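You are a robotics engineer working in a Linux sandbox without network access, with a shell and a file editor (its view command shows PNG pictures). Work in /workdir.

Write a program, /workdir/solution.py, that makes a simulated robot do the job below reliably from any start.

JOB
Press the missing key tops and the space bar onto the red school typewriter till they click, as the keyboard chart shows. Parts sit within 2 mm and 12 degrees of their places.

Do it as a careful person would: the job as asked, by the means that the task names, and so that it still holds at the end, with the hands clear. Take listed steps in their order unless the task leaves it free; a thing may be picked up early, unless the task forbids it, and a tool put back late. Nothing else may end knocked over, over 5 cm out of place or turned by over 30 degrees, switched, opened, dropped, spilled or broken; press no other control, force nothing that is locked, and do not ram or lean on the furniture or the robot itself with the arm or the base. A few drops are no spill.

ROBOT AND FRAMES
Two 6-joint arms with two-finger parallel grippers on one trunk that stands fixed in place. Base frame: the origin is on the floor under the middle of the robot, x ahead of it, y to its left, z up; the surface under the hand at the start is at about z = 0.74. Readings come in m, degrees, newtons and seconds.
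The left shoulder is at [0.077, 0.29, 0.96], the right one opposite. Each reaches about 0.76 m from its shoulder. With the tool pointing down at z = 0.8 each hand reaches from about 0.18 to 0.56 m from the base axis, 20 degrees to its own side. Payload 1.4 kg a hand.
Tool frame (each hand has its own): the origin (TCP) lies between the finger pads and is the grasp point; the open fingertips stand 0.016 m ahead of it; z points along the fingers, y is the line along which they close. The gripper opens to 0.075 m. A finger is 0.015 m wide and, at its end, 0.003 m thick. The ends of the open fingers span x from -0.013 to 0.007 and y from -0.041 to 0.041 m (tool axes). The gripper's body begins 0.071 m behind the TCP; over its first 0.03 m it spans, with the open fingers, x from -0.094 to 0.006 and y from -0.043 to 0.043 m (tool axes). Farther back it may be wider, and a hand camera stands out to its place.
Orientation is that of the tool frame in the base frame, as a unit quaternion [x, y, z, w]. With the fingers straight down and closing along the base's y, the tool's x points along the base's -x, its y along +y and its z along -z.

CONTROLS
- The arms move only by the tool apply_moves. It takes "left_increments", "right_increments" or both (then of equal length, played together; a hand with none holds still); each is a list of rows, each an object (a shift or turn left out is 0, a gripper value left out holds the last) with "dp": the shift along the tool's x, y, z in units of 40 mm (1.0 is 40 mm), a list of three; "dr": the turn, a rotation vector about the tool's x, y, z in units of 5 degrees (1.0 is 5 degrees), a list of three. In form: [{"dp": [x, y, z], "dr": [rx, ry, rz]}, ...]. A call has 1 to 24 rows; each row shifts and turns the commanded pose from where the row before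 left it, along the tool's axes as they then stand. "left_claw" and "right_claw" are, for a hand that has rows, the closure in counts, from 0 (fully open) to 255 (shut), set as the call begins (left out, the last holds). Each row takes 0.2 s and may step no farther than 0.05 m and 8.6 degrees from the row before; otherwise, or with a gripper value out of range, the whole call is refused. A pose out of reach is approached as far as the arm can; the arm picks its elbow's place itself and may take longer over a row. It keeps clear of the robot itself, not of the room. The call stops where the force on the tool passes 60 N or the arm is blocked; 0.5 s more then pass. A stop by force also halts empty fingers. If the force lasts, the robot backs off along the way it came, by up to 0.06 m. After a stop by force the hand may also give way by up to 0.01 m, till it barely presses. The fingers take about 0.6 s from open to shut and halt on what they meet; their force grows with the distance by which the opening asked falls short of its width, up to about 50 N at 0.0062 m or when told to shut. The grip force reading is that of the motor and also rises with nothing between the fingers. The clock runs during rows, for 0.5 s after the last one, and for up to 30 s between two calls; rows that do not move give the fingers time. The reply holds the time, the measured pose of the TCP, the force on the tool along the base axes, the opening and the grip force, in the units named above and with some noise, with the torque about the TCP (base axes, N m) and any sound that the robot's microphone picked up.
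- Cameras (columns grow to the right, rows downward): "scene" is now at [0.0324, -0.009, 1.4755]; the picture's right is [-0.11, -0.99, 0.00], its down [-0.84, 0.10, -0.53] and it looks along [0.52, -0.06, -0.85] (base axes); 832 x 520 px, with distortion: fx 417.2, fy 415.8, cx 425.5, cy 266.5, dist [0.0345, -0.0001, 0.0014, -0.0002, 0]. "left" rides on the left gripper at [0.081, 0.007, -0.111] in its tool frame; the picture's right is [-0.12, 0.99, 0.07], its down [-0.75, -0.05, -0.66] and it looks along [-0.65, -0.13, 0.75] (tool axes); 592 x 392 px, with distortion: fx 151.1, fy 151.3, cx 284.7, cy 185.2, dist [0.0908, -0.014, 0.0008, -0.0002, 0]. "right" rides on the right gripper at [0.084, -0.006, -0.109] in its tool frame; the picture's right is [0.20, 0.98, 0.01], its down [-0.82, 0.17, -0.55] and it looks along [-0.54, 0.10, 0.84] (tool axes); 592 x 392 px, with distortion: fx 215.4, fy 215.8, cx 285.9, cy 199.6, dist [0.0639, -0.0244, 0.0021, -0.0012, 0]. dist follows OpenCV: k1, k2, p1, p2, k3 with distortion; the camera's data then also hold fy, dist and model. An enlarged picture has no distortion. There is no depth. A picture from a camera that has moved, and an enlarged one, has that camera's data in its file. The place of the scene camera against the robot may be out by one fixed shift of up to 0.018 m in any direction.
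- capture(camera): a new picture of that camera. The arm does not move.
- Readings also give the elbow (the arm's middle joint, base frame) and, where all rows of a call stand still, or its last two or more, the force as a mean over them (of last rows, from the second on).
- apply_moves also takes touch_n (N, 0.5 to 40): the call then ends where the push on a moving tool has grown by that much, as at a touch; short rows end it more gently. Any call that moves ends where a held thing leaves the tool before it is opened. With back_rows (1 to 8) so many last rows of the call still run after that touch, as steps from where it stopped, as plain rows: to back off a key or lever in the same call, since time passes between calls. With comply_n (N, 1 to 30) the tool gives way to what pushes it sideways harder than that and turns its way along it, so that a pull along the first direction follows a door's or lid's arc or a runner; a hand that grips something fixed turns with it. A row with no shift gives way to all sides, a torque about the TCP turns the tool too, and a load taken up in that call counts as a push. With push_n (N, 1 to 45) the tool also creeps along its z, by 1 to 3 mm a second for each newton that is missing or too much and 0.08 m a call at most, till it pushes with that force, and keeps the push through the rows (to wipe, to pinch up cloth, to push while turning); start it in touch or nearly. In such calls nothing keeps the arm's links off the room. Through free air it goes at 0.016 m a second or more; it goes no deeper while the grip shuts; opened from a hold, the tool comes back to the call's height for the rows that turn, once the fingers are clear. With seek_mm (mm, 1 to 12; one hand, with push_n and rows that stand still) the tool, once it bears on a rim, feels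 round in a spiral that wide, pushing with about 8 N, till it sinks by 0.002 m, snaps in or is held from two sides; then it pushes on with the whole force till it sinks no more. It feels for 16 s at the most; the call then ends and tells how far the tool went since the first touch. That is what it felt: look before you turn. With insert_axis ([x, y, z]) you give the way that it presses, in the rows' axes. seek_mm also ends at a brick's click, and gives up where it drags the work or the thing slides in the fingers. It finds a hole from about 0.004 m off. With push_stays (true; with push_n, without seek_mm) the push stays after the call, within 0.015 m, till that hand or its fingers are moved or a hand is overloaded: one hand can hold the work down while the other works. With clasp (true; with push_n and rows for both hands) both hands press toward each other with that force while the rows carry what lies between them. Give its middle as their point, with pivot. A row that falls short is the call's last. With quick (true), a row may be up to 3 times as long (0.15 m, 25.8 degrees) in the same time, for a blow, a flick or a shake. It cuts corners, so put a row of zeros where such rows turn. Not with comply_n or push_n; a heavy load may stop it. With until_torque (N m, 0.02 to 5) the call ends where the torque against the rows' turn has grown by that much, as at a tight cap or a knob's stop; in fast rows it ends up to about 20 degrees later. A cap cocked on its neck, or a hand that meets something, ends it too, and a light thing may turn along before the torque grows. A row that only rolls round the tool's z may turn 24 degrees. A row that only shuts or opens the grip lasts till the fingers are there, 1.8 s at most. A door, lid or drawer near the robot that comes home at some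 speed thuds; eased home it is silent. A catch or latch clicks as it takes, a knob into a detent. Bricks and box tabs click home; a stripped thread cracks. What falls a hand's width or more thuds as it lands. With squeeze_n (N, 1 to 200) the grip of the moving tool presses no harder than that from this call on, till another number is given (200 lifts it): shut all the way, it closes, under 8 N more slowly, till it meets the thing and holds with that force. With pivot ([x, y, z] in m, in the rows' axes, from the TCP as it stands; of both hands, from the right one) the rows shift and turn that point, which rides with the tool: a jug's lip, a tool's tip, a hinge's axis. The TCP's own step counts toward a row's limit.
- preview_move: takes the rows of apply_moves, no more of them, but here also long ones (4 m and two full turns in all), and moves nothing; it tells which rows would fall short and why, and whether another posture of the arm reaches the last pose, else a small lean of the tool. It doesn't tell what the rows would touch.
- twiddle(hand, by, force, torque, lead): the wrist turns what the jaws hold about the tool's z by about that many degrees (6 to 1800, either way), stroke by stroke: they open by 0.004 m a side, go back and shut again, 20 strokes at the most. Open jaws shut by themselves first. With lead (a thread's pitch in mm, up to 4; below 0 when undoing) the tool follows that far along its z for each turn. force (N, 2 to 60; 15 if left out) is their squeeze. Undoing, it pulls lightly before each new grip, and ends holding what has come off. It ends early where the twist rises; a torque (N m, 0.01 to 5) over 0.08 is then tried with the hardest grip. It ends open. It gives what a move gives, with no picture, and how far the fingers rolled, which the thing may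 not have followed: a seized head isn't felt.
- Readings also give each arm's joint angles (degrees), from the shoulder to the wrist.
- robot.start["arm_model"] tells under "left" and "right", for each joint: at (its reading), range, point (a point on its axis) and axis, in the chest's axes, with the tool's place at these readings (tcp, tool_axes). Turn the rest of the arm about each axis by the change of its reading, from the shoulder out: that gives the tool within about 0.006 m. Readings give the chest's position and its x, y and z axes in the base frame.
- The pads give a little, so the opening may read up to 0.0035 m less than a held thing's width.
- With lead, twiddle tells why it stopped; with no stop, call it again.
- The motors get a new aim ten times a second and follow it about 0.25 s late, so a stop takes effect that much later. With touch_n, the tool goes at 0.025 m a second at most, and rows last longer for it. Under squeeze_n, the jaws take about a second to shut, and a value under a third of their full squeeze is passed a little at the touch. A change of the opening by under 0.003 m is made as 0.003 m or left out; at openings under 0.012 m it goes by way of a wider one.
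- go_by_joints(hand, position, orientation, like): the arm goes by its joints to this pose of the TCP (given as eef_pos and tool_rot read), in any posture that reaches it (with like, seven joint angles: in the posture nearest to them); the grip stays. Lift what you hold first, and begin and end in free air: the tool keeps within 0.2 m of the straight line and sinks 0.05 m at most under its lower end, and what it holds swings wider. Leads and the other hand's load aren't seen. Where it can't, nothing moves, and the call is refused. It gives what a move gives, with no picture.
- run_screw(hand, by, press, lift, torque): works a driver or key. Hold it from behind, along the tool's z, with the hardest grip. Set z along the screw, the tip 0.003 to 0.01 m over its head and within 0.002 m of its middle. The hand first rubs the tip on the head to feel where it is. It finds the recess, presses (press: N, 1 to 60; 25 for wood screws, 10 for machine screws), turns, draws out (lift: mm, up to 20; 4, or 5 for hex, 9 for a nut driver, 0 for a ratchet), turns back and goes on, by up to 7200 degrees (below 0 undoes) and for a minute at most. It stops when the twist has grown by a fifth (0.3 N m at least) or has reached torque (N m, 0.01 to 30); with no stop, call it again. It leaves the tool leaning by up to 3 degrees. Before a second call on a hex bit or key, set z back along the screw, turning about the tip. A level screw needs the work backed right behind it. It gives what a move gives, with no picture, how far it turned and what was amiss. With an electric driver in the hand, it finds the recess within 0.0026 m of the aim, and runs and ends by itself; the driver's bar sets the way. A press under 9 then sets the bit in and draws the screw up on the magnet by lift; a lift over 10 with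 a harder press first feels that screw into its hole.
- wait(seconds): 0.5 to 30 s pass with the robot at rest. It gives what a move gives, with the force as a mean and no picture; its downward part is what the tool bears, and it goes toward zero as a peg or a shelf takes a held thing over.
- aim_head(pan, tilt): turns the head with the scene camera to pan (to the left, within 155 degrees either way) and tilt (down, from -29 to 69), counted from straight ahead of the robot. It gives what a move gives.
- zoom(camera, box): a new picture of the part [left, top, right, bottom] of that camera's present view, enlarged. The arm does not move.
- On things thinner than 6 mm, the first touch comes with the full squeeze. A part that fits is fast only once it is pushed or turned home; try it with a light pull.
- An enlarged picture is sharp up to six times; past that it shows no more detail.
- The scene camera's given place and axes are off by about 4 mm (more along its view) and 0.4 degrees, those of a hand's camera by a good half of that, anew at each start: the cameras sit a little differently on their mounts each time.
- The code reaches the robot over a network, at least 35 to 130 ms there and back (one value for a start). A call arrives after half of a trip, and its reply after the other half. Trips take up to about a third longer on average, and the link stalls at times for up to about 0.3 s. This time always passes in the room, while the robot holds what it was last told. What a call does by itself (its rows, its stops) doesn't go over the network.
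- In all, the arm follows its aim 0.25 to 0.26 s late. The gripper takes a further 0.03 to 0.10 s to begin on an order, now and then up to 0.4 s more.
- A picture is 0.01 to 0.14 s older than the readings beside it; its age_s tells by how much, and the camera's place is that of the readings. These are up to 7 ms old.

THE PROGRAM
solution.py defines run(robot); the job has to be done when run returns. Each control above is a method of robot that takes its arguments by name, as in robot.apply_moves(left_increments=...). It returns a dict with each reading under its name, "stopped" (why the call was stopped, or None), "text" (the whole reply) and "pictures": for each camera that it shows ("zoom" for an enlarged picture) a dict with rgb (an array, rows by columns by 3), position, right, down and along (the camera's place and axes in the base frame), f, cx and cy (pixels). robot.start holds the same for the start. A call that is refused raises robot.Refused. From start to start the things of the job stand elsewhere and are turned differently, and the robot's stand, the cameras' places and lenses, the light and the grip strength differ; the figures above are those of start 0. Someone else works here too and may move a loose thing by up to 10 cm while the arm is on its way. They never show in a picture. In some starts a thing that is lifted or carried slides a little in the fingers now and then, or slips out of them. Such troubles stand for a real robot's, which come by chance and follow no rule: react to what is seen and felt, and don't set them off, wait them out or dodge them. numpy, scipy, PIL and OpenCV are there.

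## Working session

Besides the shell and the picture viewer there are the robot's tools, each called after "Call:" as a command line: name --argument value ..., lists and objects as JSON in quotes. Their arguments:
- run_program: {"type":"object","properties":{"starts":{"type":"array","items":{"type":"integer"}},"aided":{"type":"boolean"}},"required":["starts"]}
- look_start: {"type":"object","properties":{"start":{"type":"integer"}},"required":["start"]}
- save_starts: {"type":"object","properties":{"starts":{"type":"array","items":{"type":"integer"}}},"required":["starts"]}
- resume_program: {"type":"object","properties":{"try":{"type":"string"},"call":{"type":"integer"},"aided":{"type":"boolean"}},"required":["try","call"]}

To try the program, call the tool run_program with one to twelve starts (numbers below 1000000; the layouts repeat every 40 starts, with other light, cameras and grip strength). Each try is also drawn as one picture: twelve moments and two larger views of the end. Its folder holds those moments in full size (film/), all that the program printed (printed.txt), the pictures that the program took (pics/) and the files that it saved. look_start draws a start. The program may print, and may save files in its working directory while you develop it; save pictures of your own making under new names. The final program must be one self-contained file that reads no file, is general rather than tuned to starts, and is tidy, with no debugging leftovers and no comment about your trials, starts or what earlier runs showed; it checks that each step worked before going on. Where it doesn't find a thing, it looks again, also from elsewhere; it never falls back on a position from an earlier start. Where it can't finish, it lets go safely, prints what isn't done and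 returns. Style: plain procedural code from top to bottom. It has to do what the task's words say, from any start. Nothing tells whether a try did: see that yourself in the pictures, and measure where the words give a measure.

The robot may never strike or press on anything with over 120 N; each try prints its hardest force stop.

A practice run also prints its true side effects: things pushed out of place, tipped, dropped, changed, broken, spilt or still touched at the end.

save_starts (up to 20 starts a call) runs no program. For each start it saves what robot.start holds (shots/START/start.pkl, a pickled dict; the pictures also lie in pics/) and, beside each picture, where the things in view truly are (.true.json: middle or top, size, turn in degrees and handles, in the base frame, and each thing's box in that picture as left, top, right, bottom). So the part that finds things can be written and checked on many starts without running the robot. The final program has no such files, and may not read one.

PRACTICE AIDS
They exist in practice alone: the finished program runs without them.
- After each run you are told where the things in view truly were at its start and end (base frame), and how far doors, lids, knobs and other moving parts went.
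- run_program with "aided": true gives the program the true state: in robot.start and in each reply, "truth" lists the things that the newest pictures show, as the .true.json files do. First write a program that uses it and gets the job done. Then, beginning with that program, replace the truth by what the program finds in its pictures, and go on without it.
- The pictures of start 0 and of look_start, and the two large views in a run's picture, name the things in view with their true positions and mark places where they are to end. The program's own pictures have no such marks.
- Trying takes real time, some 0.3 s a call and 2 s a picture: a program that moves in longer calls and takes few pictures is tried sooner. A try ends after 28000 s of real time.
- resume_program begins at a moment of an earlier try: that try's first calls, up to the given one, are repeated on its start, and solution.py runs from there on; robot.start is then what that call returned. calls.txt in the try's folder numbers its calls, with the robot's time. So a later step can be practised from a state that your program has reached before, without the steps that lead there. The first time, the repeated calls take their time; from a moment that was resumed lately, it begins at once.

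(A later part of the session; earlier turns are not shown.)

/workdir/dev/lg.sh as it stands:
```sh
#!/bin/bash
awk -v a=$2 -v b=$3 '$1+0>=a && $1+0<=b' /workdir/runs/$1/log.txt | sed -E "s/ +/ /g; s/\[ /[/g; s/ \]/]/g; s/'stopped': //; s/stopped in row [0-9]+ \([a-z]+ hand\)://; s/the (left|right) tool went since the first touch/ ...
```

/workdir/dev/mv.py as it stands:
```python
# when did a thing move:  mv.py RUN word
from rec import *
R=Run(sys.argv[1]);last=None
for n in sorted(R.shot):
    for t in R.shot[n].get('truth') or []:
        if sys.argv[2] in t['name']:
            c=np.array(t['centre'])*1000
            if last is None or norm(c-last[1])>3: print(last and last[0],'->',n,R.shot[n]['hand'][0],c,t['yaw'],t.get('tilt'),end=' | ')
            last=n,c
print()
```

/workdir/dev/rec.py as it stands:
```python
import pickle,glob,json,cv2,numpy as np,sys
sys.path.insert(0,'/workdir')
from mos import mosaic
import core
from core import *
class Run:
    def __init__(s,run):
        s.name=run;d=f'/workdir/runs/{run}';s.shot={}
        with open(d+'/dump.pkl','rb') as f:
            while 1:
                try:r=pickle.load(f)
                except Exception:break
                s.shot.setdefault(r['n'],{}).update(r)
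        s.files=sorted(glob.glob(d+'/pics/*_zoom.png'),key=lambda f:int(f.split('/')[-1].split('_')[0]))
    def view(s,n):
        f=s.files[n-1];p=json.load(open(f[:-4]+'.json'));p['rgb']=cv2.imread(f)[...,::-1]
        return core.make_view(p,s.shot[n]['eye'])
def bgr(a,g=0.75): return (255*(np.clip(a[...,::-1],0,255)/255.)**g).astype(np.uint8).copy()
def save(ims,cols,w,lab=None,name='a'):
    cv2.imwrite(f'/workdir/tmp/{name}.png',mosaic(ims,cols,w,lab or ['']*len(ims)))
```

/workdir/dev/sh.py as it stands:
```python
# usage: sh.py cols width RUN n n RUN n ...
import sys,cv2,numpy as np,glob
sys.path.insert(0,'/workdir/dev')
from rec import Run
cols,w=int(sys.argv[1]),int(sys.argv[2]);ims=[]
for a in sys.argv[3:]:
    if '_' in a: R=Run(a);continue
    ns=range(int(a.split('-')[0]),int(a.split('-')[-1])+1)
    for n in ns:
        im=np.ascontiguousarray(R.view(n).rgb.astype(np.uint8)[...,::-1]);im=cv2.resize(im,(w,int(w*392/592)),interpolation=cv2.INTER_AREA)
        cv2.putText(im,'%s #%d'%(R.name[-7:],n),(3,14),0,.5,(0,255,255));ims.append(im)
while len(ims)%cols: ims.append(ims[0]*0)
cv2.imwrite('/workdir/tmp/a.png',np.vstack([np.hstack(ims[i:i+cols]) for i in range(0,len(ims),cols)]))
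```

Call:
run_program --starts '[57,97,137,144,184,32,35,36,38,39,181,188]' --aided true

```text
start 57: the program ran to its end; ended at 1162 s after 1090 calls; force stops 0; side effects: none; picture: runs/045_start57/film.png
truly, at the start (base frame, m): red school typewriter middle [0.369, 0.444, 0.808], turned 34.0 degrees; space bar middle [0.5, 0.144, 0.756], turned 130.0 degrees; letter a key top middle [0.429, 0.049, 0.756], turned -37.0 degrees; letter s key top middle [0.044, 0.559, 0.756], turned -52.0 degrees; letter d key top middle [0.01, 0.475, 0.756], turned -52.0 degrees; letter f key top middle [0.489, 0.054, 0.756], turned -37.0 degrees; letter g key top middle [0.07, 0.464, 0.756], turned -52.0 degrees; letter h key top middle [0.466, 0.022, 0.756], turned -37.0 degrees; letter j key top middle [0.453, 0.081, 0.756], turned -37.0 degrees; letter k key top middle [0.101, 0.488, 0.756], turned -52.0 degrees; letter l key top middle [0.013, 0.535, 0.756], turned -52.0 degrees; letter z key top middle [0.039, 0.439, 0.756], turned -52.0 degrees; letter x key top middle [0.477, 0.112, 0.756], turned -37.0 degrees; letter c key top middle [0.417, 0.107, 0.756], turned -37.0 degrees; letter v key top middle [-0.018, 0.51, 0.756], turned -52.0 degrees; letter b key top middle [0.44, 0.139, 0.756], turned -37.0 degrees
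truly, at the end (base frame, m): red school typewriter middle [0.281, 0.506, 0.808], turned 14.0 degrees; space bar middle [0.324, 0.397, 0.769], turned -166.0 degrees; letter a key top middle [0.235, 0.411, 0.78], turned 14.0 degrees; letter s key top middle [0.252, 0.416, 0.78], turned 13.0 degrees; letter d key top middle [0.268, 0.42, 0.78], turned 14.0 degrees; letter f key top middle [0.285, 0.424, 0.78], turned 14.0 degrees; letter g key top middle [0.302, 0.428, 0.78], turned 14.0 degrees; letter h key top middle [0.318, 0.433, 0.78], turned 15.0 degrees; letter j key top middle [0.335, 0.437, 0.78], turned 14.0 degrees; letter k key top middle [0.124, 0.485, 0.752], turned -58.0 degrees; letter l key top middle [0.368, 0.445, 0.78], turned 15.0 degrees; letter z key top middle [0.245, 0.396, 0.773], turned 15.0 degrees; letter x key top middle [0.262, 0.4, 0.772], turned 13.0 degrees; letter c key top middle [0.279, 0.404, 0.772], turned 15.0 degrees; letter v key top middle [0.296, 0.409, 0.772], turned 14.0 degrees; letter b key top middle [0.313, 0.413, 0.772], turned 14.0 degrees
Not fitted: SHIFT (the hand could not be brought to its place)
Not fitted: K (its stem is taken)

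start 97: the program ran to its end; ended at 92 s after 129 calls; force stops 0; side effects: none; picture: runs/045_start97/film.png
truly, at the start (base frame, m): red school typewriter middle [0.369, 0.444, 0.808], turned 34.0 degrees; space bar middle [0.5, 0.144, 0.756], turned 130.0 degrees; letter a key top middle [0.429, 0.049, 0.756], turned -37.0 degrees; letter f key top middle [0.489, 0.054, 0.756], turned -37.0 degrees; letter h key top middle [0.466, 0.022, 0.756], turned -37.0 degrees; letter j key top middle [0.453, 0.081, 0.756], turned -37.0 degrees; letter k key top middle [0.101, 0.488, 0.756], turned -52.0 degrees; letter x key top middle [0.477, 0.112, 0.756], turned -37.0 degrees; letter c key top middle [0.417, 0.107, 0.756], turned -37.0 degrees; letter b key top middle [0.44, 0.139, 0.756], turned -37.0 degrees; letter m key top middle [0.393, 0.076, 0.756], turned -37.0 degrees; shift key top middle [0.513, 0.085, 0.756], turned -37.0 degrees; key top rack middle [0.039, 0.497, 0.745], turned -52.0 degrees; key top rack middle [0.46, 0.09, 0.745], turned -37.0 degrees
truly, at the end (base frame, m): red school typewriter middle [0.369, 0.444, 0.808], turned 34.0 degrees; space bar middle [0.5, 0.144, 0.756], turned 130.0 degrees; letter a key top middle [0.429, 0.049, 0.756], turned -37.0 degrees; letter s key top middle [0.044, 0.559, 0.756], turned -52.0 degrees; letter d key top middle [0.01, 0.475, 0.756], turned -52.0 degrees; letter f key top middle [0.489, 0.054, 0.756], turned -37.0 degrees; letter g key top middle [0.07, 0.464, 0.756], turned -52.0 degrees; letter h key top middle [0.466, 0.022, 0.756], turned -37.0 degrees; letter j key top middle [0.453, 0.081, 0.756], turned -37.0 degrees; letter k key top middle [0.101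, 0.488, 0.756], turned -52.0 degrees; letter l key top middle [0.013, 0.535, 0.756], turned -52.0 degrees; letter z key top middle [0.039, 0.439, 0.756], turned -52.0 degrees; letter x key top middle [0.477, 0.112, 0.756], turned -37.0 degrees; letter c key top middle [0.417, 0.107, 0.756], turned -37.0 degrees; letter b key top middle [0.44, 0.139, 0.756], turned -37.0 degrees; letter n key top middle [0.072, 0.524, 0.756], turned -52.0 degrees
Not fitted: space bar (the typewriter and its two racks were not all found)
Not fitted: SHIFT (the typewriter and its two racks were not all found)
Not fitted: M (the typewriter and its two racks were not all found)
Not fitted: N (the typewriter and its two racks were not all found)
Not fitted: B (the typewriter and its two racks were not all found)
Not fitted: V (the typewriter and its two racks were not all found)
Not fitted: C (the typewriter and its two racks were not all found)
Not fitted: X (the typewriter and its two racks were not all found)
Not fitted: Z (the typewriter and its two racks were not all found)
Not fitted: SHIFT (the typewriter and its two racks were not all found)
Not fitted: L (the typewriter and its two racks were not all found)
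Not fitted: K (the typewriter and its two racks were not all found)
Not fitted: J (the typewriter and its two racks were not all found)
Not fitted: H (the typewriter and its two racks were not all found)
Not fitted: G (the typewriter and its two racks were not all found)
Not fitted: F (the typewriter and its two racks were not all found)
Not fitted: D (the typewriter and its two racks were not all found)
Not fitted: S (the typewriter and its two racks were not all found)
Not fitted: A (the typewriter and its two racks were not all found)

start 137: the program ran to its end; ended at 85 s after 125 calls; force stops 0; side effects: none; picture: runs/045_start137/film.png
truly, at the start (base frame, m): red school typewriter middle [0.369, 0.444, 0.808], turned 34.0 degrees; space bar middle [0.5, 0.144, 0.756], turned 130.0 degrees; letter a key top middle [0.429, 0.049, 0.756], turned -37.0 degrees; letter f key top middle [0.489, 0.054, 0.756], turned -37.0 degrees; letter h key top middle [0.466, 0.022, 0.756], turned -37.0 degrees; letter j key top middle [0.453, 0.081, 0.756], turned -37.0 degrees; letter x key top middle [0.477, 0.112, 0.756], turned -37.0 degrees; letter c key top middle [0.417, 0.107, 0.756], turned -37.0 degrees; letter b key top middle [0.44, 0.139, 0.756], turned -37.0 degrees; letter m key top middle [0.393, 0.076, 0.756], turned -37.0 degrees; shift key top middle [0.513, 0.085, 0.756], turned -37.0 degrees; key top rack middle [0.46, 0.09, 0.745], turned -37.0 degrees; key top rack middle [0.039, 0.497, 0.745], turned -52.0 degrees
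truly, at the end (base frame, m): red school typewriter middle [0.369, 0.444, 0.808], turned 34.0 degrees; space bar middle [0.5, 0.144, 0.756], turned 130.0 degrees; letter a key top middle [0.429, 0.049, 0.756], turned -37.0 degrees; letter s key top middle [0.044, 0.559, 0.756], turned -52.0 degrees; letter d key top middle [0.01, 0.475, 0.756], turned -52.0 degrees; letter f key top middle [0.489, 0.054, 0.756], turned -37.0 degrees; letter g key top middle [0.07, 0.464, 0.756], turned -52.0 degrees; letter h key top middle [0.466, 0.022, 0.756], turned -37.0 degrees; letter j key top middle [0.453, 0.081, 0.756], turned -37.0 degrees; letter k key top middle [0.101, 0.488, 0.756], turned -52.0 degrees; letter l key top middle [0.013, 0.535, 0.756], turned -52.0 degrees; letter z key top middle [0.039, 0.439, 0.756], turned -52.0 degrees; letter x key top middle [0.477, 0.112, 0.756], turned -37.0 degrees; letter c key top middle [0.417, 0.107, 0.756], turned -37.0 degrees; letter v key top middle [-0.018, 0.51, 0.756], turned -52.0 degrees; letter b key top middle [0.44, 0.139, 0.756], turned -37.0 degrees
Not fitted: space bar (the typewriter and its two racks were not all found)
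Not fitted: SHIFT (the typewriter and its two racks were not all found)
Not fitted: M (the typewriter and its two racks were not all found)
Not fitted: N (the typewriter and its two racks were not all found)
Not fitted: B (the typewriter and its two racks were not all found)
Not fitted: V (the typewriter and its two racks were not all found)
Not fitted: C (the typewriter and its two racks were not all found)
Not fitted: X (the typewriter and its two racks were not all found)
Not fitted: Z (the typewriter and its two racks were not all found)
Not fitted: SHIFT (the typewriter and its two racks were not all found)
Not fitted: L (the typewriter and its two racks were not all found)
Not fitted: K (the typewriter and its two racks were not all found)
Not fitted: J (the typewriter and its two racks were not all found)
Not fitted: H (the typewriter and its two racks were not all found)
Not fitted: G (the typewriter and its two racks were not all found)
Not fitted: F (the typewriter and its two racks were not all found)
Not fitted: D (the typewriter and its two racks were not all found)
Not fitted: S (the typewriter and its two racks were not all found)
Not fitted: A (the typewriter and its two racks were not all found)

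start 144: the program ran to its end; ended at 1160 s after 1032 calls; force stops 0; side effects: none; picture: runs/045_start144/film.png
truly, at the start (base frame, m): red school typewriter middle [0.648, 0.129, 0.814], turned -99.0 degrees; space bar middle [0.629, -0.203, 0.763], turned -80.0 degrees; letter a key top middle [0.514, -0.223, 0.763], turned -80.0 degrees; letter s key top middle [0.531, 0.432, 0.763], turned -63.0 degrees; letter d key top middle [0.481, 0.357, 0.763], turned -63.0 degrees; letter f key top middle [0.56, -0.261, 0.763], turned -80.0 degrees; letter g key top middle [0.536, 0.335, 0.763], turned -63.0 degrees; letter h key top middle [0.522, -0.267, 0.763], turned -80.0 degrees; letter j key top middle [0.553, -0.217, 0.763], turned -80.0 degrees; letter k key top middle [0.571, 0.352, 0.763], turned -63.0 degrees; letter l key top middle [0.496, 0.414, 0.763], turned -63.0 degrees; letter z key top middle [0.501, 0.317, 0.763], turned -63.0 degrees; letter x key top middle [0.591, -0.21, 0.763], turned -80.0 degrees; letter c key top middle [0.545, -0.173, 0.763], turned -80.0 degrees; letter v key top middle [0.461, 0.397, 0.763], turned -63.0 degrees; letter b key top middle [0.583, -0.166, 0.763], turned -80.0 degrees
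truly, at the end (base frame, m): red school typewriter middle [0.587, 0.081, 0.814], turned -78.0 degrees; space bar middle [0.478, 0.042, 0.776], turned -78.0 degrees; letter a key top middle [0.495, 0.129, 0.787], turned -81.0 degrees; letter s key top middle [0.498, 0.112, 0.787], turned -78.0 degrees; letter d key top middle [0.502, 0.096, 0.787], turned -78.0 degrees; letter f key top middle [0.506, 0.079, 0.787], turned -78.0 degrees; letter g key top middle [0.509, 0.063, 0.787], turned -78.0 degrees; letter h key top middle [0.513, 0.046, 0.787], turned -79.0 degrees; letter j key top middle [0.517, 0.03, 0.787], turned -78.0 degrees; letter k key top middle [0.52, 0.013, 0.787], turned -78.0 degrees; letter l key top middle [0.524, -0.003, 0.787], turned -78.0 degrees; letter z key top middle [0.479, 0.12, 0.778], turned -78.0 degrees; letter x key top middle [0.483, 0.103, 0.778], turned -78.0 degrees; letter c key top middle [0.487, 0.086, 0.778], turned -78.0 degrees; letter v key top middle [0.49, 0.069, 0.778], turned -79.0 degrees; letter b key top middle [0.494, 0.052, 0.778], turned -79.0 degrees

start 184: the program ran to its end; ended at 1150 s after 1120 calls; force stops 0; side effects: none; picture: runs/045_start184/film.png
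truly, at the start (base frame, m): red school typewriter middle [0.648, 0.129, 0.814], turned -99.0 degrees; space bar middle [0.629, -0.203, 0.763], turned -80.0 degrees; letter a key top middle [0.514, -0.223, 0.763], turned -80.0 degrees; letter s key top middle [0.531, 0.432, 0.763], turned -63.0 degrees; letter d key top middle [0.481, 0.357, 0.763], turned -63.0 degrees; letter f key top middle [0.56, -0.26, 0.763], turned -80.0 degrees; letter g key top middle [0.536, 0.335, 0.763], turned -63.0 degrees; letter h key top middle [0.522, -0.267, 0.763], turned -80.0 degrees; letter j key top middle [0.553, -0.216, 0.763], turned -80.0 degrees; letter l key top middle [0.496, 0.415, 0.763], turned -63.0 degrees; letter z key top middle [0.501, 0.318, 0.763], turned -63.0 degrees; letter x key top middle [0.591, -0.21, 0.763], turned -80.0 degrees; letter c key top middle [0.545, -0.173, 0.763], turned -80.0 degrees; letter v key top middle [0.461, 0.397, 0.763], turned -63.0 degrees; letter b key top middle [0.583, -0.166, 0.763], turned -80.0 degrees; letter n key top middle [0.551, 0.392, 0.763], turned -63.0 degrees
truly, at the end (base frame, m): red school typewriter middle [0.594, 0.091, 0.814], turned -80.0 degrees; space bar middle [0.484, 0.057, 0.776], turned -80.0 degrees; letter a key top middle [0.504, 0.144, 0.787], turned -82.0 degrees; letter s key top middle [0.507, 0.127, 0.787], turned -80.0 degrees; letter d key top middle [0.51, 0.11, 0.787], turned -80.0 degrees; letter f key top middle [0.513, 0.094, 0.787], turned -81.0 degrees; letter g key top middle [0.516, 0.077, 0.787], turned -80.0 degrees; letter h key top middle [0.519, 0.06, 0.787], turned -80.0 degrees; letter j key top middle [0.522, 0.044, 0.787], turned -80.0 degrees; letter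 k key top middle [0.525, 0.027, 0.787], turned -81.0 degrees; letter l key top middle [0.528, 0.01, 0.787], turned -80.0 degrees; letter z key top middle [0.488, 0.135, 0.778], turned -80.0 degrees; letter x key top middle [0.491, 0.118, 0.778], turned -81.0 degrees; letter c key top middle [0.494, 0.101, 0.778], turned -82.0 degrees; letter v key top middle [0.497, 0.084, 0.778], turned -80.0 degrees; letter b key top middle [0.5, 0.067, 0.778], turned -80.0 degrees

start 32: the program ran to its end; ended at 1012 s after 948 calls; force stops 0; side effects: none; picture: runs/045_start32/film.png
truly, at the start (base frame, m): red school typewriter middle [0.62, -0.035, 0.818], turned -73.0 degrees; space bar middle [0.613, -0.329, 0.764], turned 90.0 degrees; letter a key top middle [0.49, -0.33, 0.764], turned -90.0 degrees; letter s key top middle [0.521, 0.262, 0.764], turned -98.0 degrees; letter d key top middle [0.433, 0.227, 0.764], turned -98.0 degrees; letter f key top middle [0.531, -0.377, 0.764], turned -90.0 degrees; letter g key top middle [0.467, 0.175, 0.764], turned -98.0 degrees; letter h key top middle [0.49, -0.377, 0.764], turned -90.0 degrees; letter j key top middle [0.531, -0.33, 0.764], turned -90.0 degrees; letter k key top middle [0.508, 0.169, 0.764], turned -98.0 degrees; letter l key top middle [0.48, 0.268, 0.764], turned -98.0 degrees; letter z key top middle [0.426, 0.18, 0.764], turned -98.0 degrees; letter x key top middle [0.572, -0.33, 0.764], turned -90.0 degrees; letter c key top middle [0.531, -0.283, 0.764], turned -90.0 degrees; letter v key top middle [0.439, 0.274, 0.764], turned -98.0 degrees; letter b key top middle [0.572, -0.283, 0.764], turned -90.0 degrees
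truly, at the end (base frame, m): red school typewriter middle [0.62, -0.035, 0.818], turned -73.0 degrees; space bar middle [0.508, -0.085, 0.778], turned 107.0 degrees; letter a key top middle [0.519, 0.008, 0.789], turned -73.0 degrees; letter s key top middle [0.524, -0.009, 0.789], turned -73.0 degrees; letter d key top middle [0.529, -0.026, 0.789], turned -73.0 degrees; letter f key top middle [0.534, -0.043, 0.789], turned -73.0 degrees; letter g key top middle [0.54, -0.06, 0.789], turned -72.0 degrees; letter h key top middle [0.545, -0.077, 0.789], turned -73.0 degrees; letter j key top middle [0.55, -0.094, 0.789], turned -73.0 degrees; letter k key top middle [0.555, -0.112, 0.789], turned -73.0 degrees; letter l key top middle [0.561, -0.129, 0.789], turned -73.0 degrees; letter z key top middle [0.503, -0.003, 0.781], turned -73.0 degrees; letter x key top middle [0.508, -0.02, 0.781], turned -73.0 degrees; letter c key top middle [0.514, -0.038, 0.781], turned -78.0 degrees; letter v key top middle [0.519, -0.055, 0.781], turned -72.0 degrees; letter b key top middle [0.524, -0.073, 0.781], turned -74.0 degrees

start 35: the program ran to its end; ended at 1054 s after 1037 calls; force stops 0; side effects: none; picture: runs/045_start35/film.png
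truly, at the start (base frame, m): red school typewriter middle [0.51, 0.009, 0.815], turned -84.0 degrees; space bar middle [0.421, -0.326, 0.764], turned 88.0 degrees; letter a key top middle [0.302, -0.321, 0.763], turned -92.0 degrees; letter s key top middle [0.429, 0.321, 0.763], turned -87.0 degrees; letter d key top middle [0.352, 0.272, 0.763], turned -87.0 degrees; letter f key top middle [0.34, -0.368, 0.763], turned -92.0 degrees; letter g key top middle [0.394, 0.228, 0.763], turned -87.0 degrees; letter h key top middle [0.301, -0.366, 0.763], turned -92.0 degrees; letter j key top middle [0.342, -0.323, 0.763], turned -92.0 degrees; letter k key top middle [0.433, 0.23, 0.763], turned -87.0 degrees; letter l key top middle [0.39, 0.319, 0.763], turned -87.0 degrees; letter z key top middle [0.354, 0.226, 0.763], turned -87.0 degrees; letter x key top middle [0.382, -0.324, 0.763], turned -92.0 degrees; letter c key top middle [0.344, -0.277, 0.763], turned -92.0 degrees; letter v key top middle [0.35, 0.317, 0.763], turned -87.0 degrees; letter b key top middle [0.384, -0.279, 0.763], turned -92.0 degrees
truly, at the end (base frame, m): red school typewriter middle [0.51, 0.009, 0.815], turned -84.0 degrees; space bar middle [0.395, -0.019, 0.777], turned 96.0 degrees; letter a key top middle [0.422, 0.068, 0.788], turned -84.0 degrees; letter s key top middle [0.424, 0.051, 0.788], turned -84.0 degrees; letter d key top middle [0.426, 0.033, 0.788], turned -84.0 degrees; letter f key top middle [0.428, 0.016, 0.788], turned -84.0 degrees; letter g key top middle [0.43, -0.001, 0.788], turned -83.0 degrees; letter h key top middle [0.432, -0.018, 0.788], turned -84.0 degrees; letter j key top middle [0.433, -0.035, 0.788], turned -84.0 degrees; letter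 k key top middle [0.435, -0.052, 0.788], turned -81.0 degrees; letter l key top middle [0.437, -0.069, 0.788], turned -84.0 degrees; letter z key top middle [0.405, 0.06, 0.779], turned -84.0 degrees; letter x key top middle [0.407, 0.043, 0.779], turned -84.0 degrees; letter c key top middle [0.409, 0.025, 0.779], turned -84.0 degrees; letter v key top middle [0.411, 0.008, 0.779], turned -82.0 degrees; letter b key top middle [0.413, -0.01, 0.779], turned -83.0 degrees

start 36: the program ran to its end; ended at 863 s after 849 calls; force stops 0; side effects: none; picture: runs/045_start36/film.png
truly, at the start (base frame, m): red school typewriter middle [0.485, -0.061, 0.806], turned -104.0 degrees; space bar middle [0.404, -0.337, 0.755], turned -94.0 degrees; letter a key top middle [0.287, -0.328, 0.755], turned -94.0 degrees; letter s key top middle [0.458, 0.288, 0.755], turned -92.0 degrees; letter d key top middle [0.379, 0.246, 0.755], turned -92.0 degrees; letter f key top middle [0.323, -0.376, 0.755], turned -94.0 degrees; letter g key top middle [0.417, 0.201, 0.755], turned -92.0 degrees; letter h key top middle [0.284, -0.373, 0.755], turned -94.0 degrees; letter j key top middle [0.326, -0.331, 0.755], turned -94.0 degrees; letter k key top middle [0.456, 0.199, 0.755], turned -92.0 degrees; letter l key top middle [0.419, 0.29, 0.755], turned -92.0 degrees; letter z key top middle [0.378, 0.202, 0.755], turned -92.0 degrees; letter x key top middle [0.365, -0.334, 0.755], turned -94.0 degrees; letter c key top middle [0.329, -0.287, 0.755], turned -94.0 degrees; letter v key top middle [0.38, 0.291, 0.755], turned -92.0 degrees; letter b key top middle [0.368, -0.29, 0.755], turned -94.0 degrees
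truly, at the end (base frame, m): red school typewriter middle [0.485, -0.061, 0.806], turned -104.0 degrees; space bar middle [0.37, -0.046, 0.768], turned -104.0 degrees; letter a key top middle [0.424, 0.024, 0.779], turned -104.0 degrees; letter s key top middle [0.42, 0.007, 0.779], turned -104.0 degrees; letter d key top middle [0.416, -0.009, 0.779], turned -105.0 degrees; letter f key top middle [0.412, -0.025, 0.779], turned -104.0 degrees; letter g key top middle [0.408, -0.042, 0.779], turned -105.0 degrees; letter h key top middle [0.403, -0.058, 0.779], turned -104.0 degrees; letter j key top middle [0.399, -0.075, 0.779], turned -103.0 degrees; letter k key top middle [0.395, -0.091, 0.779], turned -105.0 degrees; letter l key top middle [0.391, -0.108, 0.779], turned -105.0 degrees; letter z key top middle [0.406, 0.023, 0.771], turned -103.0 degrees; letter x key top middle [0.402, 0.006, 0.771], turned -105.0 degrees; letter c key top middle [0.398, -0.011, 0.771], turned -104.0 degrees; letter v key top middle [0.393, -0.028, 0.771], turned -105.0 degrees; letter b key top middle [0.389, -0.044, 0.771], turned -104.0 degrees

start 38: the program ran to its end; ended at 812 s after 771 calls; force stops 0; side effects: none; picture: runs/045_start38/film.png
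truly, at the start (base frame, m): red school typewriter middle [0.527, -0.05, 0.821], turned -100.0 degrees; space bar middle [0.447, -0.311, 0.769], turned -83.0 degrees; letter a key top middle [0.329, -0.325, 0.769], turned -83.0 degrees; letter s key top middle [0.45, 0.256, 0.769], turned -104.0 degrees; letter d key top middle [0.362, 0.231, 0.769], turned -104.0 degrees; letter f key top middle [0.374, -0.366, 0.769], turned -83.0 degrees; letter g key top middle [0.389, 0.177, 0.769], turned -104.0 degrees; letter h key top middle [0.334, -0.37, 0.769], turned -83.0 degrees; letter j key top middle [0.368, -0.32, 0.769], turned -83.0 degrees; letter k key top middle [0.428, 0.168, 0.769], turned -104.0 degrees; letter l key top middle [0.411, 0.265, 0.769], turned -104.0 degrees; letter z key top middle [0.351, 0.187, 0.769], turned -104.0 degrees; letter x key top middle [0.408, -0.316, 0.769], turned -83.0 degrees; letter c key top middle [0.363, -0.275, 0.769], turned -83.0 degrees; letter v key top middle [0.373, 0.275, 0.769], turned -104.0 degrees; letter b key top middle [0.402, -0.27, 0.769], turned -83.0 degrees
truly, at the end (base frame, m): red school typewriter middle [0.527, -0.05, 0.821], turned -100.0 degrees; space bar middle [0.409, -0.044, 0.782], turned -100.0 degrees; letter a key top middle [0.459, 0.031, 0.793], turned -101.0 degrees; letter s key top middle [0.456, 0.014, 0.793], turned -100.0 degrees; letter d key top middle [0.453, -0.003, 0.793], turned -100.0 degrees; letter f key top middle [0.45, -0.02, 0.793], turned -100.0 degrees; letter g key top middle [0.447, -0.037, 0.793], turned -100.0 degrees; letter h key top middle [0.444, -0.054, 0.793], turned -101.0 degrees; letter j key top middle [0.441, -0.071, 0.793], turned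 -101.0 degrees; letter k key top middle [0.438, -0.088, 0.793], turned -100.0 degrees; letter l key top middle [0.435, -0.105, 0.793], turned -100.0 degrees; letter z key top middle [0.441, 0.029, 0.785], turned -100.0 degrees; letter x key top middle [0.438, 0.011, 0.785], turned -100.0 degrees; letter c key top middle [0.435, -0.006, 0.785], turned -101.0 degrees; letter v key top middle [0.432, -0.023, 0.785], turned -100.0 degrees; letter b key top middle [0.429, -0.041, 0.785], turned -105.0 degrees

start 39: the program ran to its end; ended at 872 s after 829 calls; force stops 0; side effects: none; picture: runs/045_start39/film.png
truly, at the start (base frame, m): red school typewriter middle [0.553, 0.008, 0.813], turned -79.0 degrees; space bar middle [0.583, -0.283, 0.762], turned 78.0 degrees; letter a key top middle [0.468, -0.258, 0.762], turned -102.0 degrees; letter s key top middle [0.561, 0.357, 0.762], turned -88.0 degrees; letter d key top middle [0.483, 0.309, 0.762], turned -88.0 degrees; letter f key top middle [0.497, -0.311, 0.762], turned -102.0 degrees; letter g key top middle [0.524, 0.266, 0.762], turned -88.0 degrees; letter h key top middle [0.458, -0.302, 0.762], turned -102.0 degrees; letter j key top middle [0.506, -0.267, 0.762], turned -102.0 degrees; letter k key top middle [0.564, 0.267, 0.762], turned -88.0 degrees; letter l key top middle [0.521, 0.356, 0.762], turned -88.0 degrees; letter z key top middle [0.485, 0.264, 0.762], turned -88.0 degrees; letter x key top middle [0.545, -0.275, 0.762], turned -102.0 degrees; letter c key top middle [0.516, -0.223, 0.762], turned -102.0 degrees; letter v key top middle [0.482, 0.354, 0.762], turned -88.0 degrees; letter b key top middle [0.554, -0.231, 0.762], turned -102.0 degrees
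truly, at the end (base frame, m): red school typewriter middle [0.553, 0.008, 0.813], turned -79.0 degrees; space bar middle [0.442, -0.029, 0.775], turned 101.0 degrees; letter a key top middle [0.461, 0.059, 0.786], turned -80.0 degrees; letter s key top middle [0.465, 0.042, 0.786], turned -78.0 degrees; letter d key top middle [0.468, 0.026, 0.786], turned -79.0 degrees; letter f key top middle [0.471, 0.009, 0.786], turned -80.0 degrees; letter g key top middle [0.475, -0.008, 0.786], turned -80.0 degrees; letter h key top middle [0.478, -0.025, 0.786], turned -79.0 degrees; letter j key top middle [0.481, -0.042, 0.786], turned -79.0 degrees; letter k key top middle [0.485, -0.058, 0.786], turned -79.0 degrees; letter l key top middle [0.488, -0.075, 0.786], turned -79.0 degrees; letter z key top middle [0.445, 0.05, 0.778], turned -79.0 degrees; letter x key top middle [0.449, 0.033, 0.778], turned -79.0 degrees; letter c key top middle [0.452, 0.016, 0.778], turned -79.0 degrees; letter v key top middle [0.455, -0.001, 0.778], turned -78.0 degrees; letter b key top middle [0.459, -0.018, 0.778], turned -79.0 degrees

start 181: the program ran to its end; ended at 1114 s after 1064 calls; force stops 0; side effects: none; picture: runs/045_start181/film.png
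truly, at the start (base frame, m): red school typewriter middle [0.631, -0.053, 0.815], turned -75.0 degrees; space bar middle [0.587, -0.366, 0.764], turned -106.0 degrees; letter s key top middle [0.54, 0.269, 0.763], turned -90.0 degrees; letter d key top middle [0.461, 0.223, 0.763], turned -90.0 degrees; letter f key top middle [0.498, -0.388, 0.763], turned -106.0 degrees; letter g key top middle [0.501, 0.177, 0.763], turned -90.0 degrees; letter h key top middle [0.46, -0.378, 0.763], turned -106.0 degrees; letter j key top middle [0.51, -0.344, 0.763], turned -106.0 degrees; letter k key top middle [0.541, 0.178, 0.763], turned -90.0 degrees; letter l key top middle [0.501, 0.268, 0.763], turned -90.0 degrees; letter z key top middle [0.461, 0.177, 0.763], turned -90.0 degrees; letter x key top middle [0.548, -0.355, 0.763], turned -106.0 degrees; letter c key top middle [0.522, -0.301, 0.763], turned -106.0 degrees; letter v key top middle [0.461, 0.268, 0.763], turned -90.0 degrees; letter b key top middle [0.561, -0.311, 0.763], turned -106.0 degrees; letter n key top middle [0.541, 0.223, 0.763], turned -90.0 degrees
truly, at the end (base frame, m): red school typewriter middle [0.59, -0.008, 0.815], turned -90.0 degrees; space bar middle [0.473, -0.024, 0.777], turned -89.0 degrees; letter a key top middle [0.508, 0.06, 0.788], turned -90.0 degrees; letter s key top middle [0.509, 0.042, 0.788], turned -84.0 degrees; letter d key top middle [0.509, 0.025, 0.788], turned -90.0 degrees; letter f key top middle [0.509, 0.008, 0.788], turned -90.0 degrees; letter g key top middle [0.509, -0.009, 0.788], turned -90.0 degrees; letter h key top middle [0.509, -0.027, 0.788], turned -89.0 degrees; letter j key top middle [0.509, -0.044, 0.788], turned -91.0 degrees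; letter k key top middle [0.509, -0.061, 0.788], turned -89.0 degrees; letter l key top middle [0.509, -0.079, 0.788], turned -90.0 degrees; letter z key top middle [0.491, 0.054, 0.779], turned -89.0 degrees; letter x key top middle [0.491, 0.036, 0.779], turned -88.0 degrees; letter c key top middle [0.491, 0.019, 0.779], turned -90.0 degrees; letter v key top middle [0.491, 0.001, 0.779], turned -89.0 degrees; letter b key top middle [0.491, -0.017, 0.779], turned -90.0 degrees

start 188: the program ran to its end; ended at 1120 s after 1063 calls; force stops 0; side effects: none; picture: runs/045_start188/film.png
truly, at the start (base frame, m): red school typewriter middle [0.643, -0.062, 0.818], turned -87.0 degrees; space bar middle [0.591, -0.375, 0.768], turned 81.0 degrees; letter a key top middle [0.476, -0.356, 0.767], turned -99.0 degrees; letter s key top middle [0.531, 0.259, 0.767], turned -85.0 degrees; letter d key top middle [0.458, 0.208, 0.767], turned -85.0 degrees; letter f key top middle [0.507, -0.406, 0.767], turned -99.0 degrees; letter g key top middle [0.5, 0.167, 0.767], turned -85.0 degrees; letter h key top middle [0.469, -0.4, 0.767], turned -99.0 degrees; letter j key top middle [0.514, -0.363, 0.767], turned -99.0 degrees; letter k key top middle [0.539, 0.171, 0.767], turned -85.0 degrees; letter l key top middle [0.493, 0.256, 0.767], turned -85.0 degrees; letter z key top middle [0.462, 0.164, 0.767], turned -85.0 degrees; letter x key top middle [0.553, -0.369, 0.767], turned -99.0 degrees; letter c key top middle [0.522, -0.319, 0.767], turned -99.0 degrees; letter v key top middle [0.454, 0.252, 0.767], turned -85.0 degrees; letter b key top middle [0.56, -0.325, 0.767], turned -99.0 degrees
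truly, at the end (base frame, m): red school typewriter middle [0.582, -0.038, 0.818], turned -95.0 degrees; space bar middle [0.466, -0.043, 0.78], turned -95.0 degrees; letter a key top middle [0.508, 0.035, 0.791], turned -95.0 degrees; letter s key top middle [0.507, 0.018, 0.791], turned -92.0 degrees; letter d key top middle [0.506, 0.002, 0.791], turned -96.0 degrees; letter f key top middle [0.504, -0.015, 0.791], turned -94.0 degrees; letter g key top middle [0.503, -0.032, 0.791], turned -95.0 degrees; letter h key top middle [0.501, -0.049, 0.791], turned -95.0 degrees; letter j key top middle [0.5, -0.066, 0.791], turned -95.0 degrees; letter k key top middle [0.499, -0.082, 0.791], turned -96.0 degrees; letter l key top middle [0.497, -0.099, 0.791], turned -96.0 degrees; letter z key top middle [0.491, 0.031, 0.783], turned -95.0 degrees; letter x key top middle [0.489, 0.014, 0.783], turned -95.0 degrees; letter c key top middle [0.488, -0.003, 0.783], turned -95.0 degrees; letter v key top middle [0.486, -0.02, 0.783], turned -95.0 degrees; letter b key top middle [0.485, -0.038, 0.783], turned -95.0 degrees
```

```bash
cd /workdir; python3 dev/sm.py '045_*' | cut -c1-170; grep "RACK\|slid \[" runs/045_start57/log.txt | cut -c1-110; for r in 97 137; do dev/lg.sh 045_start$r 0 50 150 | grep -v "spot_rack 0\.[45]\|spot_keyb" | head -14; done
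```

```text
== 045_start137 drags 0  | 
== 045_start144 0.9200 drags 3 A A sp' SH M N B V C X Z SH L K J H G F D S A | 20x3 30x1 8x15
  400.8 PART B r q0 l28 #172-189 0:3.6 0:3.4 0:2.2  i0.95/0.17
  921.6 PART F r q0 l36 #371-394 0:3.9 0:3.9 0:3.9 0:3.7 1.5:2.9  i0.94/-0.32
== 045_start181 0.9284 drags 3 A A sp' SH M N B V C X Z SH L K J H G F D S A | -x5 8x20
  1039.0 PART A r q0 l36 #449-463 0:1.3 pop i0.98/0.09
== 045_start184 0.9070 drags 3 A A sp' SH M N A A B V C X Z SH L K J H G F D S A | 20x1 8x18
  669.8 PART SHIFT l q0 l28 #302-320 0:4.3 0:4.3 0:3.0  i0.97/0.07
== 045_start188 0.9154 drags 3 A' A sp' SH M N B V C X Z SH L K J H G F D S A | -x6 40x1 8x18
  196.0 PART A r q90 l15 #74-86  the hand could not be brought to its place i0.85/0.04
== 045_start32 0.9772 drags 1 A A sp' SH M N' B V C X Z SH L L K K J H G' F D S A | 8x19
== 045_start35 0.9604 drags 0 sp' SH M' N B V C X Z SH L K J H' G F D S A' | 40x1 8x18
  198.5 PART B r q0 l28 #90-92  it is no longer in its place i0.0/0.0 i0.0/0.0 i0.0/0.0
  211.3 FETCH B [ 381.16 #101-140 0.19 0.27 1.05 1.13 
  416.9 PART X r q0 l28 #195-197  it is no longer in its place i0.51/-2.8 i0.58/-2.57 i0.56/-2.69
  426.6 FETCH X [ 379.16 #199-260 0.26 0.26 1.05 1.13 1.13 
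  781.8 PART H r q90 l10 #371-388 0:2.7  i0.68/0.29 i0.65/0.58 i0.8/0.26
  1002.8 PART A r q90 l25 #473-484 0:3.0  i0.7/0.87 i0.95/0.36
== 045_start36 0.9269 drags 0 sp' SH M' N B V C' X Z SH L K J' H' G F' D S A' | 20x2 8x17
== 045_start38 0.9304 drags 0 sp' SH M N B V C X Z SH L K J H G F D S A' | -x1 40x1 8x17
  585.6 PART G l q0 l28 #253-273 0:5.0 0:5.0 0:2.0  i0.98/-0.02
== 045_start39 0.9392 drags 0 sp' SH M N B V C X Z SH L K J H G F D S A | 20x12 8x7
== 045_start57 0.9480 drags 4 S S sp' SH' M' N B V C' X Z SH L J' H' G F' D S A' | -x4 20x1 40x1 45x1 8x11
  222.4 PART space bar l q-90 l10 #127-131 16.8  the fingers did not close on it
  651.2 PART SHIFT l q-90 l0 #300-302  the hand could not be brought to its place i0.82/-0.04
  783.2 PRESS L l q0 l24 #351-358  it did not click i0.97/1.41 i0.94/1.42
  821.0 PART K l q0 l36 #?-?  its stem is taken
  1082.6 PRESS A l q-60 l5 #469-470  the hand could not be brought to its place i0.95/1.25
== 045_start97 drags 0  | 
 119.3  slid [298.11 511.91 744.33] 14.71 #90 (24, 24, 0, 0, 0.18) [14.6, -8.3, 2.8] ([0.281, 0.506, 0.808], 1
 154.0 RACK [-27.86 150.5    0.  ] left [-47.63  41.69] 0 61.78
 191.1  slid [-11.68 682.44 777.58] -49.33 #113 (15, 15, 65, 65, 0.13) [-14.1, 6.2, 9.7] ([0.281, 0.506, 0.808
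1097.9 RACK [  25.43 -144.21   -0.  ] left [-47.63  41.69] 0 41.28
1127.8  slid [  3.45 586.96 774.27] -51.24 #484 (7, 8, 65, 65, 0.14) [-11.6, 0.6, 1.6] ([0.281, 0.506, 0.808],
1127.8 RACK [ 17.63 -71.08  -0.  ] left [-47.63  41.69] 0 30.5
1159.0  slid [ 41.54 514.11 769.73] -51.29 #500 (0, 0, 41, 41, 1.37) [-1.2, 18.5, -0.4] ([0.281, 0.506, 0.808]
 3.1 spot #3 spot_rack 0.65
 3.1 found #4 (7, 7, 62, 62, 1.29) [472.03 72.5 770.31] -36.04
 30.3 found #43 (14, 15, 0, 0, 0.32) [385.5 463.21 743.29] 35.16
 34.7 SETBACK the typewriter and its two racks were not all found
 2.6 spot #3 spot_rack 0.76
 2.6 found #4 (7, 7, 62, 62, 1.35) [473.93 68.57 764.29] -35.77
 27.7 found #39 (19, 19, 0, 0, 0.31) [389.89 459.81 736.77] 35.23
 31.8 SETBACK the typewriter and its two racks were not all found
```

```bash
cd /workdir && dev/lg.sh 045_start97 28 35 150 | awk '{printf "%s %s %s; ",$3,$4,$5}'; python3 dev/sh.py 5 320 045_start97 44-48;cp tmp/a.png tmp/b.png;  python3 dev/sh.py 5 320 045_start137 40-44; python3 -c "
import cv2,numpy as np
cv2.imwrite('tmp/a.png',np.vstack([cv2.imread('tmp/b.png'),cv2.imread('tmp/a.png')]))"; cd dev; python3 mv.py 045_start35 'letter b'; python3 mv.py 045_start35 'letter x'
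```

```text
#42 spot_keyboard 0.67; #43 (14, 15,; #43 spot_rack 0.52; #44 spot_rack 0.53; #45 spot_rack 0.47; #46 spot_rack 0.51; #47 spot_rack 0.52; #48 spot_rack 0.48; #49 spot_rack 0.49; #50 spot_rack 0.53; #51 spot_rack 0.51; #52 spot_rack 0.52; #53 spot_rack 0.5; #54 spot_rack 0.5; #55 spot_rack 0.5; the typewriter and; None -> 1 l [ 384. -279.  763.] -92.0 0 | 57 -> 58 r [ 383. -292.  760.] 19.0 90 | 115 -> 116 r [ 365. -348.  792.] -11.0 90 | 117 -> 118 r [ 360. -348.  772.] -10.0 90 | 118 -> 119 r [ 360. -348.  760.] -73.0 90 | 130 -> 131 r [ 361. -343.  792.] -93.0 29 | 132 -> 133 r [ 363. -345.  778.] -93.0 28 | 133 -> 134 r [ 362. -346.  766.] -93.0 27 | 134 -> 135 r [ 361. -345.  758.] -107.0 0 | 145 -> 146 r [408.  -5. 827.] -83.0 1 | 147 -> 148 r [412. -10. 795.] -84.0 0 | 148 -> 149 r [413. -11. 788.] -84.0 0 | 152 -> 153 r [413. -10. 782.] -83.0 0 | 
None -> 1 l [ 382. -324.  763.] -92.0 0 | 134 -> 135 r [ 394. -328.  759.] -96.0 90 | 220 -> 221 r [ 364. -305.  793.] -93.0 90 | 222 -> 223 r [ 365. -306.  772.] -93.0 90 | 223 -> 224 r [ 364. -304.  760.] -94.0 90 | 235 -> 236 r [ 363. -304.  802.] -138.0 21 | 237 -> 238 r [ 363. -304.  773.] -139.0 21 | 238 -> 239 r [ 364. -304.  761.] -139.0 21 | 239 -> 240 r [ 363. -303.  758.] -139.0 0 | 250 -> 251 r [ 366. -302.  796.] -93.0 0 | 252 -> 253 r [ 364. -304.  775.] -93.0 1 | 253 -> 254 r [ 364. -304.  763.] -93.0 1 | 254 -> 255 r [ 363. -304.  758.] -93.0 0 | 269 -> 270 r [403.  49. 824.] -83.0 1 | 271 -> 272 r [407.  43. 796.] -84.0 0 | 272 -> 273 r [407.  42. 788.] -83.0 0 | 275 -> 276 r [407.  42. 781.] -83.0 0 | 
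```

View /workdir/tmp/a.png

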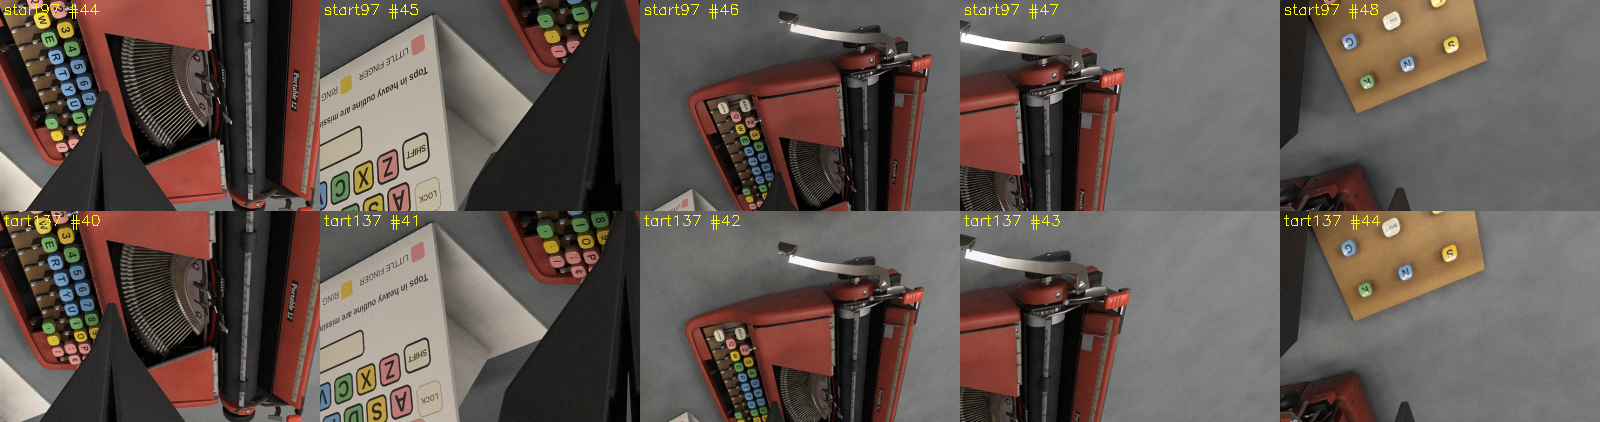

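```bash
cd /workdir && grep -A1 -B2 "#58 " runs/045_start35/log.txt | sed -E 's/ +/ /g' | cut -c1-140; echo; dev/lg.sh 045_start57 222 240 140 | tail -4; echo; dev/lg.sh 045_start57 651 700 170 | head -24; echo; dev/lg.sh 045_start57 783 821 130 | grep -v align;  dev/lg.sh 045_start57 1082 1092 170; dev/lg.sh 045_start188 200 222 130 | tail -5
```

```text
 124.0 align 9 [ 0.42 -1.9 0.96] [ 0.09 0.11 -0.05] #56 (11, 11, 49, 49, 0.07) [0.2, 0.4, 0.2] m1 a0
 125.5 align 0 [ 0.34 -0.16 -0.27] [0.11 0.09 0.01] #57 (11, 11, 49, 49, 0.07) [-0.6, 0.2, -0.1] m1 a0
 127.3 gripped 12.8 12.49 4.3 [ 0.37 -1.51 10.08] [-0.02 -0.31 0.56] #58 (10, 11, 50, 50, 0.07) [-0.1, 1.6, 0.8]
 132.2 approach 45 #59 (8, 8, 0, 0, 0.15) [1.9, 1.2, 2.3]

 234.2 align 0 [-0.45 -0.46 -0.4] [-0.04 -0.07 0.17] #130 (14, 14, 26, 27, 0.15) [0.1, -0.2, -0.1] m1 a1
 235.7 align 0 [-0.48 -0.36 -0.32] [-0.07 0.08 -0.27] #131 (14, 14, 25, 25, 0.15) [-0.1, -0.1, 0.1] m1 a2
 237.4 opening 16.8
 238.9 SETBACK the fingers did not close on it

 651.2 PART SHIFT left 19.0 -90.0 0.0 [-94.1 -106.2] 39.83
 655.7 approach 35 #300 (19, 19, 0, 0, 0.07) [0.7, 2.2, -1.5]
 655.7 inspect #300 0.82 [0.01 0.26 0.] -0.04
 657.6 align 9 [1.64 0.16 4.62] [-0.01 0.28 -0.4] #301 (15, 16, 0, 0, 0.07) [-2.5, 0.4, -1.2] m1 a0
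 659.1 align 9 [1.62 0.13 4.53] [0.37 -0.41 -0.26] #302 (15, 16, 0, 0, 0.07) [-0.3, 1.1, -1.0] m1 a1
 659.1 blocked [1.0, -1.6, 18.8]
 659.1 SETBACK the hand could not be brought to its place
 661.4 PART SHIFT left 13.75 -90.0 0.0 [-94.1 -106.2] 40.15
 662.6 approach 35 #303 (18, 19, 0, 0, 0.07) [2.3, 0.6, 2.1]
 662.6 inspect #303 0.89 [0.01 0.26 0.] -0.04
 664.5 align 9 [1.75 1.01 4.62] [-0.24 0.12 0.05] #304 (16, 16, 0, 0, 0.07) [-1.7, -1.5, -1.4] m1 a0
 664.5 blocked [1.2, 0.8, 12.2]
 664.5 SETBACK the hand could not be brought to its place
 667.0 PART SHIFT left 14.05 -90.0 0.0 [-94.1 -106.2] 40.33
 668.2 approach 35 #305 (19, 19, 0, 0, 0.07) [2.1, -0.1, 1.4]
 668.2 inspect #305 0.88 [0.01 0.25 0.] -0.04
 670.2 align 9 [1.64 0.03 4.63] [-0.04 -0.31 0.01] #306 (16, 16, 0, 0, 0.07) [-2.0, -0.2, -0.8] m1 a0
 670.2 blocked [2.8, 1.6, 11.0]
 670.2 SETBACK the hand could not be brought to its place
 672.5 PART SHIFT left 14.89 -90.0 0.0 [-94.1 -106.2] 40.51
 673.7 approach 35 #307 (19, 19, 0, 0, 0.07) [1.5, 0.4, 0.8]
 673.7 inspect #307 0.85 [-0. 0.25 0.] -0.06
 675.6 align 9 [1.78 0.65 4.62] [0.04 0.17 -0.13] #308 (15, 16, 0, 0, 0.07) [-1.8, 0.1, -1.5] m1 a0
 675.6 blocked [0.9, 1.2, 11.4]

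 783.2 PRESS L left 35.0 0.0 24.0 [65. -86.35] 43.85
 784.7 approach 22 #351 (25, 26, 0, 0, 0.07) [1.8, 0.7, 0.0]
 784.7 inspect #351 0.97 [0.25 1.65 0.] 1.41
 790.1 touched [0.4 -1.54 0.15] [-0.5, -0.4, 9.1] #354 (19, 20, 0, 0, 0.07) [-0.8, 0.9, -0.8]
 796.3 touched [-0.69 1.6 3.5] [1.2, -1.7, 9.0] #357 (22, 22, 0, 0, 0.06) [-0.3, 1.0, -0.5]
 798.6 pushed [-1.41 2.22 2.05] [-1.4, -3.0, 21.1] 20
 800.8 pushed [-4.25 2.53 -1.48] [-0.9, -6.9, 28.8] 30
 802.9 pushed [-7.08 2.43 -5.12] [-3.4, -10.2, 40.1] 40
 805.1 pushed [-7.33 2.43 -5.7] [-2.0, -9.2, 46.8] 45
 807.8 inspect #358 0.94 [0.33 1.65 0.] 1.42
 807.8 SEATED L False
 807.8 SETBACK it did not click
 810.1 PRESS L left 35.0 -60.0 13.0 [65. -86.35] 44.36
 813.3 approach 22 #359 (19, 20, 0, 0, 0.06) [-0.9, 3.8, 0.8]
 813.3 inspect #359 0.95 [1.12 0.65 0.] 1.56
 818.8 ! {'heard': 'snap'}
 818.8 touched [1.29 -0.18 -0.12] [-0.6, 0.3, 8.9] #362 (17, 17, 0, 0, 0.05) [-0.8, -0.2, -1.1]
 821.0 inspect #363 0.95 [0.09 0.03 0.] 0.11
 821.0 SEATED L True
 821.0 PART K left 26.4 0.0 36.0 [46.87 -86.35] 44.71
 821.0 SETBACK its stem is taken
1082.6 PRESS A left 35.0 -60.0 5.0 [-80.04 -86.35] 51.24
1085.3 approach 22 #469 (16, 18, 0, 0, 0.16) [1.7, 2.4, 0.0]
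1085.3 inspect #469 0.95 [0.83 0.15 0.] 1.25
1087.0 align 6 [0.4 2.39 2.09] [0.01 0.34 0.17] #470 (16, 18, 0, 0, 0.15) [-0.9, -1.1, -0.6] m1 a0
1087.0 blocked [-1.8, 0.1, 11.0]
1087.0 SETBACK the hand could not be brought to its place
1089.2 PRESS A left 35.0 -90.0 5.0 [-80.04 -86.35] 51.44
1091.7 approach 22 #471 (11, 13, 0, 0, 0.17) [1.4, -1.3, 0.4]
1091.7 inspect #471 0.98 [0.85 -0.3 0.] 1.38
 215.2 align 0 [0.75 -3.96 -0.17] [-1. -0.06 0.03] #84 (9, 10, 0, 0, 0.11) [0.4, 0.7, -0.7] m1 a7
 216.7 align 0 [0.71 -3.85 -0.34] [-0.69 -0.32 -0.19] #85 (9, 10, 0, 0, 0.1) [-0.0, 0.0, 0.1] m1 a8
 218.1 align 0 [0.77 -3.84 -0.22] [-1.06 -0.28 0.02] #86 (9, 10, 0, 0, 0.11) [-0.0, 0.3, 0.4] m1 a9
 218.1 SETBACK the hand could not be brought to its place
 220.4 PART A right 32.57 90.0 35.0 [0. -41.69] 21.83
```

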